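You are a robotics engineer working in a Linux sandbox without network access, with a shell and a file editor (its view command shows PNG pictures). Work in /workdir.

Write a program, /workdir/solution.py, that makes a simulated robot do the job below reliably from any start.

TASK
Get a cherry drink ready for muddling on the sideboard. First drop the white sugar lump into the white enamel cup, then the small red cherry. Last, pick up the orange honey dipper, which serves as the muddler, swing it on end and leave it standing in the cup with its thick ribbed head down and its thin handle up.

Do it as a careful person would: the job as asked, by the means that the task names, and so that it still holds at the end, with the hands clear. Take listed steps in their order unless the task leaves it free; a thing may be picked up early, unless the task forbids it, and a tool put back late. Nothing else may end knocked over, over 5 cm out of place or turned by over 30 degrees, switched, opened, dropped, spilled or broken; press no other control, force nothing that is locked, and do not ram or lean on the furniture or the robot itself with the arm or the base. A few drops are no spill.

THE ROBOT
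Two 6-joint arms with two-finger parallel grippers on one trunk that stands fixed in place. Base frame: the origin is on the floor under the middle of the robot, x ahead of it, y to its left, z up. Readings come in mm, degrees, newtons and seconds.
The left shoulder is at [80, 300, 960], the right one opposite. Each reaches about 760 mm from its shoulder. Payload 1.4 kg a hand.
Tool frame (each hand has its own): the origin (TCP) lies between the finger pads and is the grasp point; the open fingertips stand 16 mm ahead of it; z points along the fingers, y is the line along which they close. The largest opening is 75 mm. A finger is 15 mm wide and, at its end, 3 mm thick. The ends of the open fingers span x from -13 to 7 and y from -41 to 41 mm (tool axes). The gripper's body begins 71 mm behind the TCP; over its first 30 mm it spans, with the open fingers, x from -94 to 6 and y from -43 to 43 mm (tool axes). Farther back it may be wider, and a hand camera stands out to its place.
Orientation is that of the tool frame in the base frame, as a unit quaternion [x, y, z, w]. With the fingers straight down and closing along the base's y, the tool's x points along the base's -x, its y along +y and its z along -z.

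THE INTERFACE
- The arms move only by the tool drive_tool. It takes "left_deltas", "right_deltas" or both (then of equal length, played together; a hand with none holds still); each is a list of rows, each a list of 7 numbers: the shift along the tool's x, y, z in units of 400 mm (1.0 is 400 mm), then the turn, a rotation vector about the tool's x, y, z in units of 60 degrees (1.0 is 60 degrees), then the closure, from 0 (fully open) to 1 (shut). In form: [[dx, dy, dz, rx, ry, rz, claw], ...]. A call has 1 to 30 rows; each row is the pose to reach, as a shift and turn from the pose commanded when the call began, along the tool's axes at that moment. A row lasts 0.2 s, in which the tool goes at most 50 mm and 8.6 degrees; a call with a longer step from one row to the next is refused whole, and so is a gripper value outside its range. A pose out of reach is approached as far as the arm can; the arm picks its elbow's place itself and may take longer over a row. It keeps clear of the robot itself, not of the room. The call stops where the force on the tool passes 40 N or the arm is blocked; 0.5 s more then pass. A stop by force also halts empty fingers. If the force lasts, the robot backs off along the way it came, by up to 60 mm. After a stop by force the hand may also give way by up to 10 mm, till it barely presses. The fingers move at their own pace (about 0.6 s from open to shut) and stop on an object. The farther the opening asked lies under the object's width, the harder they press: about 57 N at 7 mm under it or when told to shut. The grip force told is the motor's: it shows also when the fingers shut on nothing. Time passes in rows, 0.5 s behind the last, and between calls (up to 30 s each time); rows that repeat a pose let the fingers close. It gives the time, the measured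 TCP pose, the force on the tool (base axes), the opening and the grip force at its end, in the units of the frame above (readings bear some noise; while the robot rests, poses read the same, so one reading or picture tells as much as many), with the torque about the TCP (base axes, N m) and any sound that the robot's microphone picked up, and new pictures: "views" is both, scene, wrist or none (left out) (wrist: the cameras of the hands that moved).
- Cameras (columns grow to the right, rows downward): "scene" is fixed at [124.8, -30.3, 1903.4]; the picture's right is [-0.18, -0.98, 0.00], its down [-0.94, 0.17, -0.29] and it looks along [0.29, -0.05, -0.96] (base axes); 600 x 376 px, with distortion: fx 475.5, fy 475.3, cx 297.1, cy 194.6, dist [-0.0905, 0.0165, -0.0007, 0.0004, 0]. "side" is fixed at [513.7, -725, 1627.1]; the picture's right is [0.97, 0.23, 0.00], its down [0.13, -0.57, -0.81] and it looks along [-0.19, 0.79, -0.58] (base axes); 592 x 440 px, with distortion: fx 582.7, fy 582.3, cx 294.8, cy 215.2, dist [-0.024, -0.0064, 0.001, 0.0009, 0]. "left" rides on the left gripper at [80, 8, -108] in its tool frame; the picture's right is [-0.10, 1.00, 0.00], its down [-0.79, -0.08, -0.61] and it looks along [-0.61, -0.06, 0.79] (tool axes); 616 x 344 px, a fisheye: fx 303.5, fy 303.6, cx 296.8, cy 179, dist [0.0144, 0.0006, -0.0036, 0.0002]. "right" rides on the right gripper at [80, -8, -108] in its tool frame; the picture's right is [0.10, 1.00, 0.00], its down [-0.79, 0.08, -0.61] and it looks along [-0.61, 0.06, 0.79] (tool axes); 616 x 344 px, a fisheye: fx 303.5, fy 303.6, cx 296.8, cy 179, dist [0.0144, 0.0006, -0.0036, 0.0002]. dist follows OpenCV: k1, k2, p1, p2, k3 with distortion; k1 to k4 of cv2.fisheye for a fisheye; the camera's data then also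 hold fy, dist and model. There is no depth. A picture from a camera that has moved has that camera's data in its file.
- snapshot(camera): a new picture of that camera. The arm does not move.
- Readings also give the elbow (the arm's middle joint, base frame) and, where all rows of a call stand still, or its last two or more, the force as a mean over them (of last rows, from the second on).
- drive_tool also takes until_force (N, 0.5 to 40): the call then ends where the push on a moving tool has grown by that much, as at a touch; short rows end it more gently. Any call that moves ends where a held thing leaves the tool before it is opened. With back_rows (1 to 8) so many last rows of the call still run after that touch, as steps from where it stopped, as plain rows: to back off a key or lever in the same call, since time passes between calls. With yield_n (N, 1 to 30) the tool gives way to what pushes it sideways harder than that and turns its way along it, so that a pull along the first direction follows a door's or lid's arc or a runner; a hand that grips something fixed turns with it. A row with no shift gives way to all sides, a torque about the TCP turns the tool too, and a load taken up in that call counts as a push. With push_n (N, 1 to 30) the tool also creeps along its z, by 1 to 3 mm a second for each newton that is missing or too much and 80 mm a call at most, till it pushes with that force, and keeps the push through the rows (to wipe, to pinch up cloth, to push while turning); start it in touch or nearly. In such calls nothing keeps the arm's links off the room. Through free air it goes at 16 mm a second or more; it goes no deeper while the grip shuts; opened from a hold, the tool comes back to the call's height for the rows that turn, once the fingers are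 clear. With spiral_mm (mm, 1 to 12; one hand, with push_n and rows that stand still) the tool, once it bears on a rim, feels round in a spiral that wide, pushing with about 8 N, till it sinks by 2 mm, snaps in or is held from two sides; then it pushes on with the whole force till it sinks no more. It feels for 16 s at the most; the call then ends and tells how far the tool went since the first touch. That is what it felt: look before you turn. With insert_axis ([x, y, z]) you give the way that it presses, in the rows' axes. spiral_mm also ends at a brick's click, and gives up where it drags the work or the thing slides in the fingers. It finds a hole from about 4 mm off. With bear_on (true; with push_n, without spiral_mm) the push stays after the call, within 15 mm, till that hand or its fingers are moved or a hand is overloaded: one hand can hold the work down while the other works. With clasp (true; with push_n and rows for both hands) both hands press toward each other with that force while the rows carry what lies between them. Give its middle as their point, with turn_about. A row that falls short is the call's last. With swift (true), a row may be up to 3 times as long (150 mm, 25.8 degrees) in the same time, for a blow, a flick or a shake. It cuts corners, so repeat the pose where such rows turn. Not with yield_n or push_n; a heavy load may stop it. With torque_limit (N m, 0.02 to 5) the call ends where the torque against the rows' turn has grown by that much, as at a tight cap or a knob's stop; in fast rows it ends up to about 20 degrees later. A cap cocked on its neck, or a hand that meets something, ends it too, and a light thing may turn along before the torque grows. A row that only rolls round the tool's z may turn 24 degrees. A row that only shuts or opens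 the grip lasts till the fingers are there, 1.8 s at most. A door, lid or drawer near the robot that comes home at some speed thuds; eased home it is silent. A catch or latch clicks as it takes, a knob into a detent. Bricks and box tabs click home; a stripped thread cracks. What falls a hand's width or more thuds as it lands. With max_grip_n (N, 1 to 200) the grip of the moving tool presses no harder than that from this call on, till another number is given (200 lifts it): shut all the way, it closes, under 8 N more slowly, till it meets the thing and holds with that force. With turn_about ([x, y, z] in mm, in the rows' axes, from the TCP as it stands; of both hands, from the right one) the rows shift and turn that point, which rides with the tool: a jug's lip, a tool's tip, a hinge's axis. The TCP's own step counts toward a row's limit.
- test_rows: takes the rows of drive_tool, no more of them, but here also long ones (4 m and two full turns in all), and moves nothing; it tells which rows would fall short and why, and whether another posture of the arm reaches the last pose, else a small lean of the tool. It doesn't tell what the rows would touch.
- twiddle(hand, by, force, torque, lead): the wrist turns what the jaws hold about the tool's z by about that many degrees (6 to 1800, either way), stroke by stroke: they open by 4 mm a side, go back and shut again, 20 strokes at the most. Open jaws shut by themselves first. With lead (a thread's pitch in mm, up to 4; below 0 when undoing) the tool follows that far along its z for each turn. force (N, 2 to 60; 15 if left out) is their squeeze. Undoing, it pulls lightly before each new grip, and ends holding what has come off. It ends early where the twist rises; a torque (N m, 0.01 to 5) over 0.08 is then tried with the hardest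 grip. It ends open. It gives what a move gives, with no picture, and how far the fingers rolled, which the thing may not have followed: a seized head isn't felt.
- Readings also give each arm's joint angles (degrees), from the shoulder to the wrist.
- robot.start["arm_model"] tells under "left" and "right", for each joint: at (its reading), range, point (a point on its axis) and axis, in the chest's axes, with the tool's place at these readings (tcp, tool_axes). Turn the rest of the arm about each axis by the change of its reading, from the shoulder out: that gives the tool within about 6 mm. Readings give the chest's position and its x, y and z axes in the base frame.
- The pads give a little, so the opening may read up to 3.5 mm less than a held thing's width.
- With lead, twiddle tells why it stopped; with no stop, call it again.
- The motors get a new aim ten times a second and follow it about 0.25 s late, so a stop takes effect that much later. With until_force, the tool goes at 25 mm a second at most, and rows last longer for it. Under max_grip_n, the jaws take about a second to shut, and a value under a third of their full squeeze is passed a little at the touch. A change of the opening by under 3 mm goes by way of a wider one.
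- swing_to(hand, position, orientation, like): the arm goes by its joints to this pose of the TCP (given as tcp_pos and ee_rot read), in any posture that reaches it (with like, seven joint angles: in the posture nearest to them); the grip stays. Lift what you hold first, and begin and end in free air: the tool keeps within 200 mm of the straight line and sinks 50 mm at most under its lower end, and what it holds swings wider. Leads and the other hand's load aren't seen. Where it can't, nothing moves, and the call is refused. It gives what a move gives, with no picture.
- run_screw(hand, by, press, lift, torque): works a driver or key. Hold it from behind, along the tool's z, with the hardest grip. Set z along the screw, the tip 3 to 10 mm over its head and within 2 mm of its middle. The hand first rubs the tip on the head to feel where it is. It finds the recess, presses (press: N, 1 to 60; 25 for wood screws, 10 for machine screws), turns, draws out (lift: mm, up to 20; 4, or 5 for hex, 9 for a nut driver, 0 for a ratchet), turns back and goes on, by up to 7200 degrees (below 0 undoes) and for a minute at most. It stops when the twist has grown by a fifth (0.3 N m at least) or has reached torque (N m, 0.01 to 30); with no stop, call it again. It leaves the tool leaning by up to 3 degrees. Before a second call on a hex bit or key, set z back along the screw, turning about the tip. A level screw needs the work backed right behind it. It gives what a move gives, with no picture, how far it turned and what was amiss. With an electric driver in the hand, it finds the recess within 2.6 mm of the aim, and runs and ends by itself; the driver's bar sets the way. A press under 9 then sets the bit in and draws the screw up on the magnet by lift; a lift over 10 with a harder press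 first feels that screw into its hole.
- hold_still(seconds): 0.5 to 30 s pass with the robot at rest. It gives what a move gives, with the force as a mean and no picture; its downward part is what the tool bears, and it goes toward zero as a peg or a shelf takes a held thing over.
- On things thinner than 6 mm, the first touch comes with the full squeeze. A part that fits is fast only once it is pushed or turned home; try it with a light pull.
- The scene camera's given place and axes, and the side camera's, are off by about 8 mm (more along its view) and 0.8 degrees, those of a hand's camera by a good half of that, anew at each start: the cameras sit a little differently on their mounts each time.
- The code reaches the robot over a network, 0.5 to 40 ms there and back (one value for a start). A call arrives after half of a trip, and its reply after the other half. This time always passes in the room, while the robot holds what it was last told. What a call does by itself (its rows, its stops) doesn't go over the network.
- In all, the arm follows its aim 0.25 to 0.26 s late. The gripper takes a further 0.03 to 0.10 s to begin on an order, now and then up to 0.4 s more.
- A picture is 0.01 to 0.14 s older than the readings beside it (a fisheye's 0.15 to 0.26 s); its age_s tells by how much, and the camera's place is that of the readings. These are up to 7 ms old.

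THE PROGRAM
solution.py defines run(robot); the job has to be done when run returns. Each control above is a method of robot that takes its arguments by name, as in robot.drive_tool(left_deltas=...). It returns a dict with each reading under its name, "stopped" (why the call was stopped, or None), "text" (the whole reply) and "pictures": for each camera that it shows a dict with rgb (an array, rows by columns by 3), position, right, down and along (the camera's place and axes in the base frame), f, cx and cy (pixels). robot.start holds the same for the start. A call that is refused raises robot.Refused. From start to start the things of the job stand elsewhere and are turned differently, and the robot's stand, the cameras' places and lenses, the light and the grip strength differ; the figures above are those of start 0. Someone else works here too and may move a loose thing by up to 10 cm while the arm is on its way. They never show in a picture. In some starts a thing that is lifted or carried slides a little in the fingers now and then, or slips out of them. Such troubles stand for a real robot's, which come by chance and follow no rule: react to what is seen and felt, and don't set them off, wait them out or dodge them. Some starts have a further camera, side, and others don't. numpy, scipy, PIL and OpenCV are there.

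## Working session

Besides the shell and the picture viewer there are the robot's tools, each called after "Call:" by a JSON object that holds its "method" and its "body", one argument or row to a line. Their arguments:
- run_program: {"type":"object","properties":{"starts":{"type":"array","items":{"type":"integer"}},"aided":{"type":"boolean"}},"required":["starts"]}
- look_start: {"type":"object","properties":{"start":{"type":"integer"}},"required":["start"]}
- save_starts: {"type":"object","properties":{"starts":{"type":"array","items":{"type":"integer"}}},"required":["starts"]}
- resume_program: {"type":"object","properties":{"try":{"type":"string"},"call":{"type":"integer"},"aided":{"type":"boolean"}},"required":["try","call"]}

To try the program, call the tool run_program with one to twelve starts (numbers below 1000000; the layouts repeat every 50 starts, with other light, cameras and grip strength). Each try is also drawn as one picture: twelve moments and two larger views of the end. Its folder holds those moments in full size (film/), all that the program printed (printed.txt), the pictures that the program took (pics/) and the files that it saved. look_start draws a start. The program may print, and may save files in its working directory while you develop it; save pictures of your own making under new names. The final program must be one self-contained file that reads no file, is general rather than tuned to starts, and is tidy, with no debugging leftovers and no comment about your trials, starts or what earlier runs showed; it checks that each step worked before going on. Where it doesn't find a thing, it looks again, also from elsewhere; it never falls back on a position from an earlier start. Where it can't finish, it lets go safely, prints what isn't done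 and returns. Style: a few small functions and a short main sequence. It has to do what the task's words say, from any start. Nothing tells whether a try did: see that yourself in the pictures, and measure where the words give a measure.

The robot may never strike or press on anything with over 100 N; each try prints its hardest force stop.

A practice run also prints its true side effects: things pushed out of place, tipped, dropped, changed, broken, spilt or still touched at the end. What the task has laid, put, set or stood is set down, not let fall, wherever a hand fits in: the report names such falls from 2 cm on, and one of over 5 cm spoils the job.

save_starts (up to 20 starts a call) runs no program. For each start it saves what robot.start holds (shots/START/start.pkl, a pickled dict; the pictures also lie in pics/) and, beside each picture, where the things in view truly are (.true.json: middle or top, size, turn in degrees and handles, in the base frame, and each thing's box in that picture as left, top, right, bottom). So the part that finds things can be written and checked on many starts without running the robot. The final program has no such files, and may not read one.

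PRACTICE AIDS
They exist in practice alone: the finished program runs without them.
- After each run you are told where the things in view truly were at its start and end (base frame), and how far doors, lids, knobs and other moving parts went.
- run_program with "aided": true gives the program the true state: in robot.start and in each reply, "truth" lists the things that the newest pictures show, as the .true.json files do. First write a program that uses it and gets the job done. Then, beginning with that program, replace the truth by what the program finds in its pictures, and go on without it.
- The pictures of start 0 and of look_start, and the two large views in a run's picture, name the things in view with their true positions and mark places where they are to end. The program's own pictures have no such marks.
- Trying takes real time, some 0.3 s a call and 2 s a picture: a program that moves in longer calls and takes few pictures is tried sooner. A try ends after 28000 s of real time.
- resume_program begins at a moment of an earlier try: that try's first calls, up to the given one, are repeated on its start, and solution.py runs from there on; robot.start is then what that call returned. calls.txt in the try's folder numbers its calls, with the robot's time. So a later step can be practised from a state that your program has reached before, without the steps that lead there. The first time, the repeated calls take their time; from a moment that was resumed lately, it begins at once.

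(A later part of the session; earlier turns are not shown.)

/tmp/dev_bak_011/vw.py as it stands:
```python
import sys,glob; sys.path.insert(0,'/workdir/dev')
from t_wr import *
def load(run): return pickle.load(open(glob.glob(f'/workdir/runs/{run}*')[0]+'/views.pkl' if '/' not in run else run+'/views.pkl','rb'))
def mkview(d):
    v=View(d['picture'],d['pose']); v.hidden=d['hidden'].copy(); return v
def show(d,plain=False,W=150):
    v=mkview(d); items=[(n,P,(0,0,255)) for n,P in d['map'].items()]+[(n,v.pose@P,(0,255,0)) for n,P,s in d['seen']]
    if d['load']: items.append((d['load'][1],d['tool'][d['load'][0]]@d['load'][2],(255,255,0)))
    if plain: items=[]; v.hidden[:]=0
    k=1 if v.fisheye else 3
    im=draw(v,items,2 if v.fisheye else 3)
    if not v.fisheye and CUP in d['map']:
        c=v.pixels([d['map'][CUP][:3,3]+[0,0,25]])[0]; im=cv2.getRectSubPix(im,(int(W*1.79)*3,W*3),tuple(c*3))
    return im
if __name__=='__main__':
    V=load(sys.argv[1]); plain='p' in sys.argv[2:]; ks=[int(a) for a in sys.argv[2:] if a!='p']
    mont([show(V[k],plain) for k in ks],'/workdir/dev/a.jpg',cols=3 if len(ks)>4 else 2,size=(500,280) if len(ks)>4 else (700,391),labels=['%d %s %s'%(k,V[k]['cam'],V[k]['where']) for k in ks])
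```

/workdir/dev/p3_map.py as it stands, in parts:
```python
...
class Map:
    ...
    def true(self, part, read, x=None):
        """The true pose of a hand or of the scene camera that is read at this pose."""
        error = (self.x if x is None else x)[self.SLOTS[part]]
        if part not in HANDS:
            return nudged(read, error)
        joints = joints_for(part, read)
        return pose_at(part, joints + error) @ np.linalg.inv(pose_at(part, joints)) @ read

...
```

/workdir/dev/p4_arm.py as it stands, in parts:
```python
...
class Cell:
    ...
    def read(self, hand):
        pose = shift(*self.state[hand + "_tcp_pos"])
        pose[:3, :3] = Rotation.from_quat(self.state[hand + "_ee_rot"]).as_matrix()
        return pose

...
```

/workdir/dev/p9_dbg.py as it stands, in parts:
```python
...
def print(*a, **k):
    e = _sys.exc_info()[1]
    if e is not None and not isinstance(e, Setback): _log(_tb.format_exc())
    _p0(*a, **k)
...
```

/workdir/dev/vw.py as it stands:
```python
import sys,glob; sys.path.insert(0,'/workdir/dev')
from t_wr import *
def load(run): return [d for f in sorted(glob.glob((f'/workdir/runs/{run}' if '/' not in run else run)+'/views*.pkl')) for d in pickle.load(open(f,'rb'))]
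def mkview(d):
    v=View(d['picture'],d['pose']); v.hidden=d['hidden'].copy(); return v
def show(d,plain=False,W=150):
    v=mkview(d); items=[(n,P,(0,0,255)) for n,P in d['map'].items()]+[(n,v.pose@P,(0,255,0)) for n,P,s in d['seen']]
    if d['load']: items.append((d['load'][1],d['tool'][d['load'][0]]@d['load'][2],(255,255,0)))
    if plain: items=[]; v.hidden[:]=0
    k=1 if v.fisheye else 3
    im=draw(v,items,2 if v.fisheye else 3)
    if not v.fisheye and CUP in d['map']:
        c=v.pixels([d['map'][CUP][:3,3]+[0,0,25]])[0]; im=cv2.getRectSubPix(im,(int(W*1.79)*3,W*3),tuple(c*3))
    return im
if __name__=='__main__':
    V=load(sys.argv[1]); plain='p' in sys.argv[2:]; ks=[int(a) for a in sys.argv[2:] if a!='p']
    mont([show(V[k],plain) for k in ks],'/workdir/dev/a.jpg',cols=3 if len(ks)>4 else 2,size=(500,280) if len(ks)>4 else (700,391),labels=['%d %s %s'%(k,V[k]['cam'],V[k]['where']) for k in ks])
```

```bash
cd /workdir; grep -E 'view|SETBACK|PLAN|set_opening|MISSING' runs/019_start26/log.txt | uniq | cut -c1-230 | sed -n '5,75p'
```

```text
#21 view4 scene look<search T:
#23 view5 left look<search T:
#25 view6 right look<search T: | Scup e-1.0 s1.00 NEW(478 86) | Shon e-1.0 s0.97 NEW(733 -203) | Lcup e29.5 s0.97 | Lhon e7.6 s0.90 | Lsug e-1.0 s0.90 NEW(335 -182) | Rcup e16.0 s0.96 | Rhon e23.8 s0.57
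   MISSING {'cherry'}
PLAN sugar lump right direct 0 22 cost 1.7 tilt 16 bank 0 (23 8 96 74 -16 -83)
#31 view7 right look<bring_in<take_hold T: | Rcup e8.1 s0.88 | Rhon e2.3 s0.82
   MISSING {'cherry'}
#35 view8 right look<bring_in<take_hold T: | Rhon e3.7 s0.87
   MISSING {'cherry'}
#39 view9 right look<bring_in<take_hold T: | Rcup e2.3 s0.94 | Rhon e2.3 s0.89
   MISSING {'cherry'}
PLAN sugar lump right direct 0 22 cost 1.7 tilt 16 bank 0 (24 9 95 74 -16 -82)
#42 view10 scene look<take_hold<pick_up T:
#44 view11 right look<take_hold<pick_up T: side(0.9 0.4) | Scup e1.1 s1.00 | Shon e1.1 s0.97 | Rcup e5.7 s0.91
   MISSING {'cherry'}
#47 view12 right look<take_hold<pick_up T: | Rcup e2.6 s0.93
   MISSING {'cherry'}
SETBACK the sugar lump is not where it was
#51 view13 scene look<search<is_in_cup T:
#53 view14 left look<search<is_in_cup T:
#55 view15 right look<search<is_in_cup T: side(-1.0 -0.2) | Scup e0.6 s1.00 | Shon e0.6 s0.97 | Lcup e1.6 s1.00 | Lsug e8.3 s0.85 | Lhon e5.4 s0.89 | Rcup e1.2 s1.00
   MISSING {'cherry'}
PLAN sugar lump right direct 0 22 cost 1.8 tilt 8 bank 0 (21 8 96 76 8 94)
#58 view16 scene look<take_hold<pick_up T:
#60 view17 right look<take_hold<pick_up T: side(-1.0 -0.2) | Scup e0.4 s1.00 | Shon e0.5 s0.97 | Rhon e5.4 s0.89 | Rsug e125.9 s0.88 NEW(412 -439)
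   MISSING {'cherry'}
SETBACK the sugar lump is not where it was
PLAN sugar lump right direct 0 22 cost 10.0 tilt 52 bank 0 (-5 10 106 40 48 59)
#63 view18 scene look<take_hold<pick_up T:
#65 view19 right look<take_hold<pick_up T: side(0.9 0.4) | Scup e0.3 s1.00 | Shon e0.4 s0.97
   MISSING {'cherry'}
#68 view20 right look<take_hold<pick_up T:
   MISSING {'cherry'}
SETBACK the sugar lump is not where it was
#72 view21 scene look<search<is_in_cup T:
#74 view22 left look<search<is_in_cup T:
#76 view23 right look<search<is_in_cup T: side(-1.0 -0.2) | Scup e0.2 s1.00 | Shon e0.4 s0.97 | Lcup e0.8 s1.00 | Lhon e0.6 s0.81 | Rcup e3.4 s0.99 | Rhon e1.9 s0.58
   MISSING {'sugar lump', 'cherry'}
#77 view24 scene look<search<is_in_cup T:
#79 view25 left look<search<is_in_cup T:
#81 view26 right look<search<is_in_cup T: side(0.9 0.4) | Scup e0.1 s1.00 | Shon e0.3 s0.97 | Lcup e0.6 s1.00 | Lhon e0.7 s0.84 | Rcup e0.3 s1.00 | Rhon e1.8 s0.65
   MISSING {'sugar lump', 'cherry'}
PLAN honey dipper right relay 0 52 cost 12.3 tilt 58 bank 0 (11 57 37 30 17 11)
#84 view27 scene look<take_hold<pick_up T:
#86 view28 right look<take_hold<pick_up T: side(0.9 0.4) | Scup e0.1 s1.00
   MISSING {'sugar lump'}
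#89 view29 right look<take_hold<pick_up T: | Rhon e9.8 s0.77
   MISSING {'sugar lump'}
#92 view30 right look<take_hold<pick_up T: | Rhon e3.3 s0.68
   MISSING {'sugar lump'}
#95 view31 right look<take_hold<pick_up T:
   MISSING {'sugar lump', 'honey dipper'}
SETBACK the honey dipper is not where it was
#100 view32 scene look<search T:
#102 view33 left look<search T:
#104 view34 right look<search T: side(-1.0 -0.2) | Scup e0.0 s1.00 | Shon e0.3 s0.97 | Lcup e0.6 s0.99 | Lhon e1.4 s0.92 | Rcup e1.8 s0.99 | Rhon e5.4 s0.58
   MISSING {'sugar lump'}
PLAN honey dipper right relay 0 52 cost 12.4 tilt 56 bank -8 (9 58 35 31 2 -8)
#107 view35 scene look<take_hold<pick_up T:
#109 view36 right look<take_hold<pick_up T: side(-1.0 -0.2) | Scup e0.2 s1.00 | Rhon e3.6 s0.81
   MISSING {'sugar lump'}
#112 view37 right look<take_hold<pick_up T: | Rhon e0.8 s0.80
   MISSING {'sugar lump'}
#115 view38 right look<take_hold<pick_up T: | Rhon e1.3 s0.81
   MISSING {'sugar lump'}
#118 view39 right look<take_hold<pick_up T:
   MISSING {'sugar lump', 'honey dipper'}
SETBACK the honey dipper is not where it was
#123 view40 scene look<search T:
#125 view41 left look<search T:
#127 view42 right look<search T: side(-1.0 -0.2) | Scup e0.1 s1.00 | Shon e0.3 s0.97 | Lcup e0.7 s1.00 | Lhon e2.5 s0.88 | Rcup e2.4 s1.00 | Rhon e3.0 s0.62
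```

View /workdir/runs/019_start26/film.png

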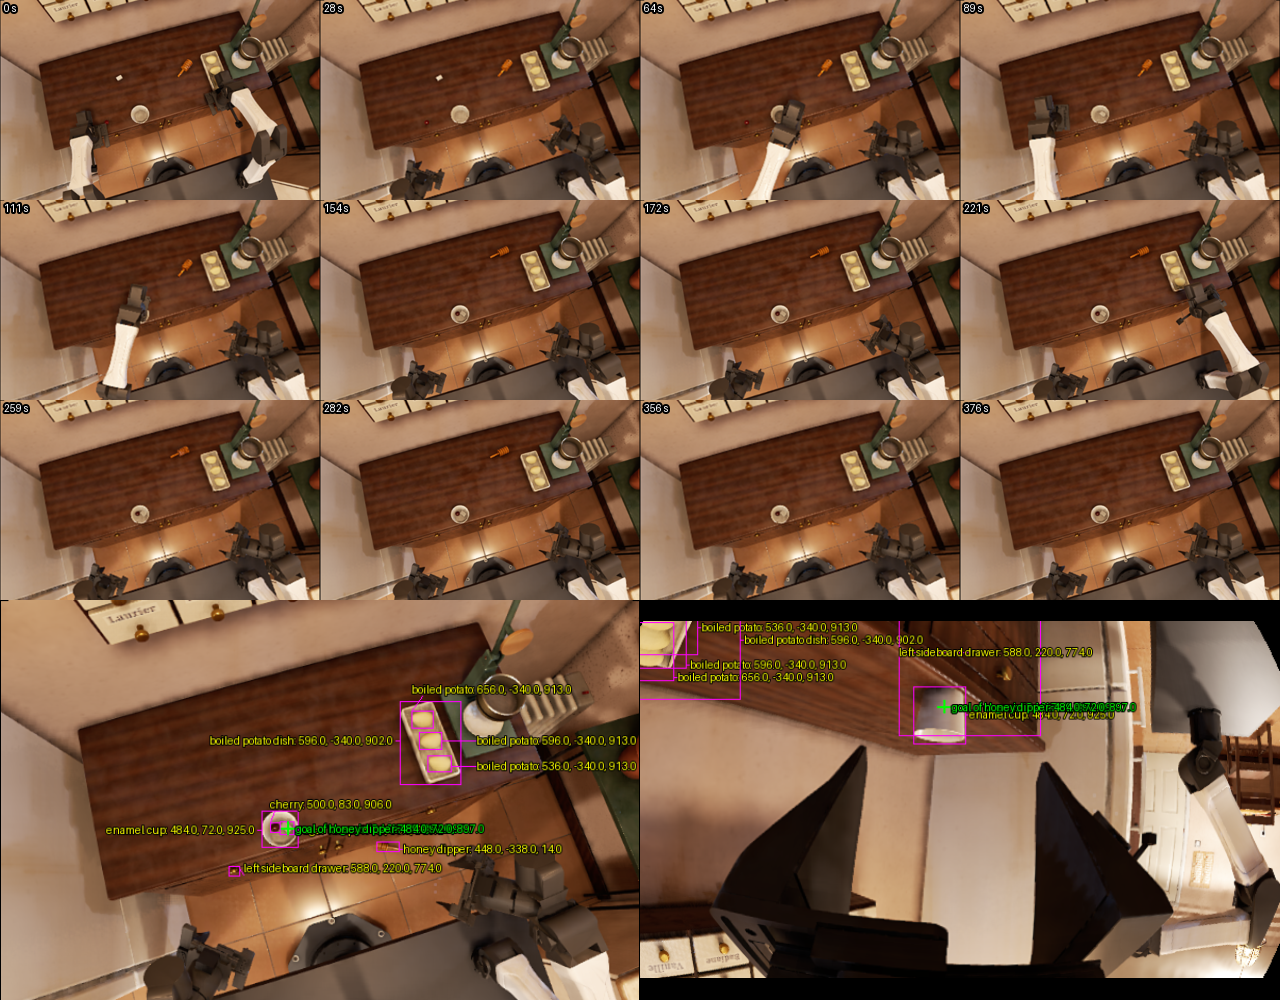

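```bash
cd /workdir; grep FRONT runs/019_start26/log.txt; sed -n '/view42 /,$p' runs/019_start26/log.txt | grep -v MISSING | uniq | cut -c1-210 | head -42; python3 dev/vw.py 019_start26 5 17 30 31 39 47
```

```text
FRONT 434.0
FRONT 454.0
#127 view42 right look<search T: side(-1.0 -0.2) | Scup e0.1 s1.00 | Shon e0.3 s0.97 | Lcup e0.7 s1.00 | Lhon e2.5 s0.88 | Rcup e2.4 s1.00 | Rhon e3.0 s0.62
PLAN honey dipper right relay 0 52 cost 15.3 tilt 58 bank -8 (9 56 39 26 2 -8)
#129 t290 travel<take_hold<pick_up r n15 at (667 -213 1013) err (-4.4 -3.6 -1.2 -0.5 1.2 0.8) lead (3 0 -2) el50 low 101.2 F (-9 -2 -3) w 75.1 0.1  
#130 view43 scene look<take_hold<pick_up T:
#132 view44 right look<take_hold<pick_up T: side(-1.0 -0.2) | Scup e0.2 s1.00 | Rhon e2.8 s0.78
#133 t292 reach<take_hold<pick_up r n3 at (696 -211 971) err (-1.5 -1.2 1.1 -0.0 -0.5 0.0) lead (4 1 -3) el49 low 54.8 F (-10 -2 -1) w 75.1 0.0  
#135 view45 right look<take_hold<pick_up T: | Rhon e0.9 s0.85
#136 t294 reach<take_hold<pick_up r n2 at (715 -209 943) err (1.3 2.0 1.0 -0.0 -0.1 -0.1) lead (2 -1 -5) el43 low 27.8 F (-12 -1 -2) w 75.1 0.1  
#138 view46 right look<take_hold<pick_up T: | Rhon e1.2 s0.82
#139 t296 reach<take_hold<pick_up r n1 at (720 -210 928) err (-1.5 1.6 -2.4 -0.1 0.5 -0.1) lead (4 -2 -2) el42 low 13.9 F (-13 -1 -1) w 75.1 0.1  
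#141 view47 right look<take_hold<pick_up T: | Rhon e0.8 s0.74
#142 t298 reach<take_hold<pick_up r n1 at (727 -213 923) err (0.4 -1.2 0.7 0.1 -0.0 -0.3) lead (3 -1 -3) el40 low 7.5 F (-10 -1 -0) w 75.1 0.1  
#143 t300 set_opening<take_hold<pick_up r n1 at (729 -212 925) err (2.5 0.8 2.2 0.6 -0.6 0.6) lead (1 -2 -6) el40 low 7.7 F (-13 -2 0) w 53.3 21.6 {'max_grip_n': 25} 
#144 t302 rise<pick_up r n5 at (724 -215 1003) err (0.9 -1.7 -21.5 -0.5 1.9 -0.2) lead (1 -0 16) el26 low 81.6 F (-11 -1 -6) w 53.3 21.7  
   SHORT ["right joints allow a turn about the tool's z of: [120.0, -110.0]"] (8 55 24 41 1 -8) (8 53 24 41 1 -8) [6.8, 53.1, 0.0, 40.1, 26.6, 90.1, -5.9]
#145 t303 reach<rise<pick_up r n2 at (724 -214 1026) err (0.8 -0.7 1.8 -0.1 -0.1 -0.1) lead (-1 1 14) el24 low 100.4 F (9 1 1) w 53.3 21.7  
#147 t307 travel<set_down r n15 at (346 -155 1023) err (-1.7 0.7 6.8 0.6 -0.6 -0.5) lead (1 -0 -0) el123 low 101.1 F (3 -0 2) w 53.3 20.9  
#148 view48 scene look<set_down T:hon(341 -135 998 10 972)
#150 view49 left look<set_down T:hon(341 -135 997 10 972)
#152 view50 right look<set_down T: side(-1.0 -0.2) | Scup e0.1 s1.00 | Lcup e0.7 s1.00 | Rcup e6.1 s0.82
#153 t311 reach<set_down r n4 at (396 -132 971) err (0.3 -1.4 3.5 0.4 -0.8 0.1) lead (0 0 -3) el125 low 48.8 F (-1 -2 1) w 53.3 21.0  
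#154 t312 reach<set_down r n2 at (395 -132 944) err (0.1 -1.2 -0.4 -0.2 0.1 0.2) lead (-0 2 -2) el129 low 21.7 F (0 -1 3) w 53.3 21.3  
#155 t313 lower<set_down r n5 at (395 -130 919) err (0.1 0.9 -0.1 -0.3 0.0 0.3) lead (-0 0 -2) el132 low -3.1 F (-1 -1 3) w 53.3 21.4  
#156 t314 relax<lower<set_down r n1 at (395 -130 919) err (-0.3 0.5 -1.6 0.2 -0.1 -0.1) lead (-0 0 -1) el132 low -3.1 F (1 -1 0) w 53.3 20.7  
#157 t315 set_opening<let_go<set_down r n1 at (396 -130 919) err (0.2 -0.4 -0.0 -0.0 0.1 -0.0) lead (-0 0 -1) el132 low 4.5 F (1 -0 -0) w 75.0 0.1  
#158 t317 rise<set_down r n5 at (396 -130 1006) err (0.2 0.1 -7.4 -0.2 0.3 0.1) lead (-0 1 7) el117 low 92.6 F (0 -0 -2) w 75.0 0.0  
#160 t319 travel<park<search r n6 at (268 -211 1076) err (-1.6 -0.2 1.2 -0.1 0.2 -0.5) lead (-1 0 3) el103 low 170.9 F (0 3 -2) w 75.0 0.0  
#161 view51 scene look<search T:hon(448 -338 14 90 0)
#163 view52 left look<search T:
#165 view53 right look<search T: side(0.9 0.4) | Scup e0.1 s1.00 | Lcup e0.6 s1.00 | Lsug e84.0 s0.85 NEW(342 -191) | Rcup e8.3 s0.99
#167 t326 travel<bring_in<look_at l n11 at (369 -30 1023) err (1.5 1.3 0.4 0.0 -0.3 -0.4) lead (-1 -1 -2) el57 low 115.7 F (-2 3 -0) w 75.1 0.0  
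#169 view54 left look<bring_in<look_at T: | Lcup e15.7 s0.98
#171 t330 travel<bring_in<look_at l n8 at (390 -25 1023) err (-1.5 -0.3 -1.3 0.3 0.2 0.3) lead (1 -1 -1) el31 low 110.7 F (-8 8 -6) w 75.1 0.1  
#173 view55 left look<bring_in<look_at T:
#175 t335 travel<bring_in<look_at l n14 at (359 -62 1023) err (1.4 0.4 -0.9 -0.2 -0.1 -0.0) lead (-1 -1 -1) el28 low 113.6 F (1 -1 2) w 75.1 0.0  
#177 view56 left look<bring_in<look_at T: | Lcup e0.2 s1.00
FRONT 454.0
#179 t340 travel<look_at<search l n10 at (424 207 1002) err (2.0 -2.0 -3.4 0.4 0.8 0.2) lead (-1 1 4) el54 low 94.6 F (-1 -0 -2) w 75.1 0.1  
#181 view57 left look<look_at<search T:
#183 t344 travel<look_at<search l n6 at (579 230 1014) err (-2.2 -0.1 9.0 -0.1 -0.8 -0.2) lead (1 1 -4) el24 low 107.1 F (-13 1 -7) w 75.1 0.0  
#185 view58 left look<look_at<search T:
#187 t348 travel<look_at<search l n7 at (571 62 1003) err (-1.9 3.5 -2.2 0.0 0.3 0.3) lead (3 -2 -3) el26 low 96.4 F (-6 4 -2) w 75.1 0.0  
```

View /workdir/dev/a.jpg

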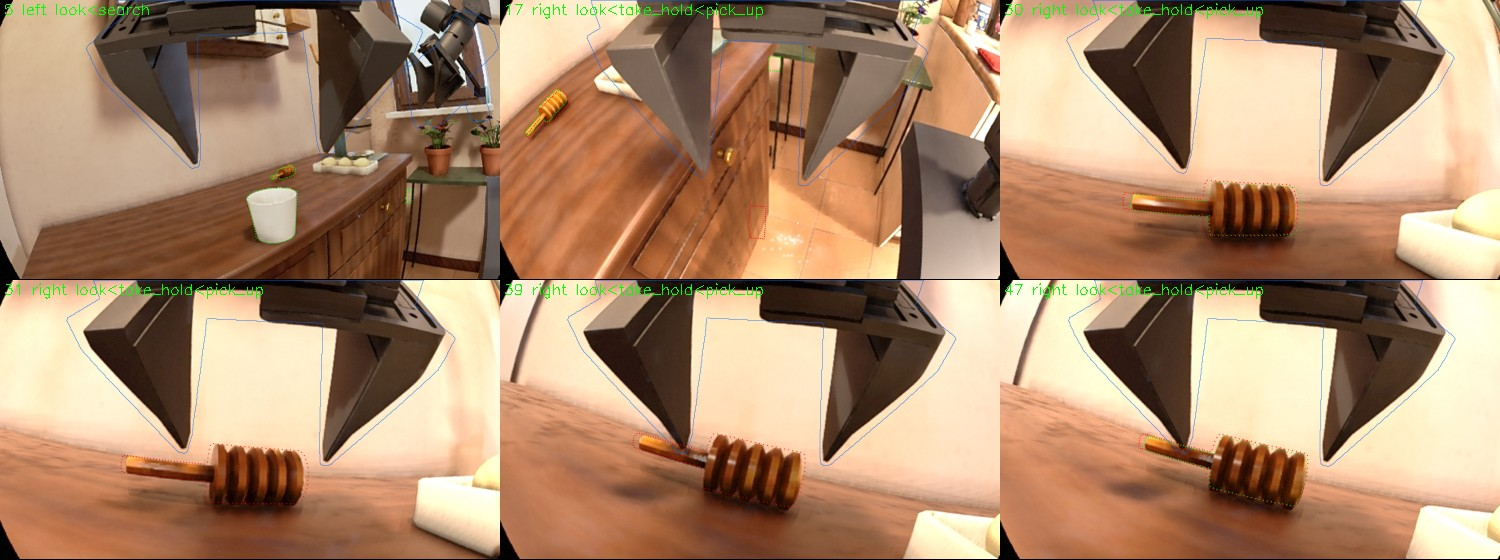

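```bash
cd /workdir; python3 - <<'E'
import re,glob,json
out=[]
for f in sorted(glob.glob('/workdir/runs/01[3-9]*/log.txt')):
    i=int(f.split('start')[1].split('/')[0]); th={t['name']:t for k in('scene','side') for t in json.load(open(f'shots/{i}/pics/000_{k}.true.json'))['things']}
    tr=th['boiled potato dish']['centre'][0]-146
    out.append('%d:%s'%(i,','.join('%+d'%(float(x)-tr) for x in re.findall(r'FRONT (\S+)',open(f).read()))))
print(*out)
E
grep -vE 'MISSING|travel<|rise<' runs/020_start19/log.txt | uniq | cut -c1-200 | sed -n '12,62p'
```

```text
0:+2,-2 1:-2,-14 2:-2,-6 5:-10,-18 6:-4,-8 7:-4 8:-6,+14 9:-14,-10 12:-4,-4 13:-14,-10 14:-2,-10 15:-6,-10 16:-26,-30 17:-4,-4 18:-6,+10 19:+2,-14 15:-2,-10 17:+0,-4 19:+2 20:-6,-10 21:-2,-18 22:+0,+0 23:-10,-26 9:-2,-2 15:-6,-10 20:-6,-6 22:+0,+0 23:-10,-26 24:-8,-8 25:-18,-6 26:-16,-20 27:-4,-20 28:-16,-4 29:-2,-10 30:-4,-12 31:-12 26:-16,+4
#33 view8 left look<bring_in<take_hold T: | Lhon e3.6 s0.91 | Lcup e1.6 s1.00 | Lsug e1.5 s0.97
#37 view9 left look<bring_in<take_hold T: | Lche e2.1 s0.89 | Lcup e3.0 s1.02 | Lsug e1.2 s1.00
FRONT 402.0
SETBACK no hand can get at the sugar lump
#41 view10 left look<look_at<make_way T: | Lcup e3.4 s0.92 | Lsug e1.6 s1.00
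SETBACK no hand can get at the cup
#45 view11 left look<look_at<make_way T: | Lhon e1.7 s0.63 | Lcup e0.8 s0.92 | Lsug e0.6 s0.98
PLAN sugar lump left direct 0 22 cost 27.6 tilt 54 bank -8 (-17 67 19 42 15 1)
#48 view12 scene look<take_hold<pick_up T:
#50 view13 left look<take_hold<pick_up T: | Scup e0.9 s1.00 | Ssug e1.0 s0.76 | Shon e0.8 s1.00 | Lsug e0.2 s0.96 | Lcup e0.6 s0.98
#51 t114 reach<take_hold<pick_up l n3 at (674 89 961) err (-1.1 3.3 3.8 -0.1 -0.1 -0.4) lead (1 -3 -4) el26 low 52.7 F (-14 4 -3) w 52.4 0.0  
#53 view14 left look<take_hold<pick_up T: | Lsug e3.6 s0.95 | Lcup e2.7 s0.82
#54 t116 reach<take_hold<pick_up l n2 at (683 75 928) err (0.5 0.4 -0.9 -0.2 0.4 -0.3) lead (1 -3 -3) el24 low 19.8 F (-12 3 -2) w 52.4 0.1  
#56 view15 left look<take_hold<pick_up T:
SETBACK the sugar lump is not where it was
#61 view16 scene look<search T:
#63 view17 left look<search T:
#65 view18 right look<search T: | Sche e2.1 s0.95 side(-0.4 0.9) | Scup e0.3 s1.00 | Ssug e0.5 s1.00 | Shon e0.3 s1.00 | Lche e6.0 s1.00 | Lhon e4.5 s0.92 | Lcup e0.4 s0.95 | Lsug e0.4 s0.85 | Rhon e1
PLAN sugar lump left direct 0 22 cost 30.9 tilt 54 bank -8 (-17 66 19 42 14 1)
#68 view19 scene look<take_hold<pick_up T:
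#70 view20 left look<take_hold<pick_up T: | Scup e0.6 s0.98 | Ssug e0.3 s0.75 | Shon e0.3 s1.00 | Lsug e2.0 s0.94 | Lcup e0.5 s0.93
#71 t134 reach<take_hold<pick_up l n3 at (675 85 960) err (-1.0 0.0 2.8 -0.2 0.5 -0.1) lead (0 -3 -4) el25 low 51.5 F (-6 3 -1) w 52.1 0.1  
#73 view21 left look<take_hold<pick_up T: | Lsug e1.0 s0.96 | Lcup e1.0 s0.84
#74 t136 reach<take_hold<pick_up l n2 at (686 74 928) err (-1.4 -0.4 -1.0 0.1 0.2 0.2) lead (1 -2 -3) el23 low 20.0 F (-12 4 -2) w 52.1 0.1  
#76 view22 left look<take_hold<pick_up T: | Lcup e0.1 s0.76
SETBACK the sugar lump is not where it was
#80 view23 scene look<search T:
#82 view24 left look<search T:
#84 view25 right look<search T: | Sche e1.8 s0.95 side(-0.4 0.9) | Scup e0.2 s1.00 | Ssug e0.6 s1.00 | Shon e0.4 s0.98 | Lche e2.9 s0.95 | Lhon e2.9 s0.98 | Lcup e1.1 s0.93 | Lsug e0.7 s0.80 | Rhon e0
PLAN sugar lump left direct 0 22 cost 34.1 tilt 54 bank -8 (-17 67 19 42 15 1)
#87 view26 scene look<take_hold<pick_up T:
#89 view27 left look<take_hold<pick_up T: | Scup e0.5 s0.98 | Ssug e0.6 s0.81 | Shon e0.2 s1.00 | Lsug e0.3 s0.93 | Lcup e0.1 s0.96
#90 t153 reach<take_hold<pick_up l n3 at (677 86 959) err (0.9 0.2 1.9 0.1 0.3 -0.1) lead (-0 -2 -5) el24 low 50.9 F (-14 4 -3) w 52.0 0.1  
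#92 view28 left look<take_hold<pick_up T: | Lsug e0.9 s0.98 | Lcup e1.2 s0.83
#93 t155 reach<take_hold<pick_up l n2 at (685 75 926) err (-2.4 0.2 -3.5 0.3 0.9 -0.1) lead (1 -3 -2) el22 low 17.3 F (-11 3 -2) w 52.0 0.2  
#95 view29 left look<take_hold<pick_up T: | Lcup e0.8 s0.74
SETBACK the sugar lump is not where it was
   SHORT ["left joints allow a turn about the tool's z of: [120.0, -110.0]"] (-16 54 24 45 15 1) (-16 53 23 46 15 2) [17.3, 53.8, 0.0, 37.0, 28.3, 74.1, 0.4]
#100 view30 scene look<search T:
#102 view31 left look<search T:
#104 view32 right look<search T: | Sche e1.7 s0.95 side(-0.4 0.9) | Scup e0.3 s1.00 | Ssug e0.6 s1.00 | Shon e0.2 s0.98 | Lche e2.8 s0.95 | Lhon e2.3 s0.90 | Lcup e0.5 s0.95 | Lsug e0.5 s0.85 | Rhon e
PLAN sugar lump left direct 0 22 cost 37.2 tilt 54 bank -8 (-17 67 19 42 15 1)
#107 view33 scene look<take_hold<pick_up T:
#109 view34 left look<take_hold<pick_up T: | Scup e0.5 s0.98 | Ssug e0.4 s0.88 | Shon e0.1 s1.00 | Lcup e0.3 s0.96 | Lsug e0.3 s0.95
#110 t173 reach<take_hold<pick_up l n3 at (676 87 961) err (-0.6 1.3 3.4 0.1 0.2 -0.1) lead (1 -2 -6) el25 low 52.3 F (-14 5 -3) w 51.9 0.0  
#112 view35 left look<take_hold<pick_up T: | Lsug e0.7 s0.96 | Lcup e1.5 s0.77
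#113 t175 reach<take_hold<pick_up l n2 at (686 74 927) err (-1.5 -1.1 -1.7 0.2 0.5 -0.0) lead (1 -1 -6) el22 low 19.2 F (-13 4 -2) w 51.9 0.0  
#115 view36 left look<take_hold<pick_up T: | Lcup e0.7 s0.73
SETBACK the sugar lump is not where it was
#119 view37 scene look<search T:
#121 view38 left look<search T:
```

```bash
cd /workdir; wc -l dev/p*.py solution.py
```

```text
   201 dev/p1_geo.py
   286 dev/p2_see.py
    68 dev/p3_map.py
   214 dev/p4_arm.py
   282 dev/p5_plan.py
   310 dev/p6_job.py
    82 dev/p9_dbg.py
  1443 solution.py
  2886 total
```

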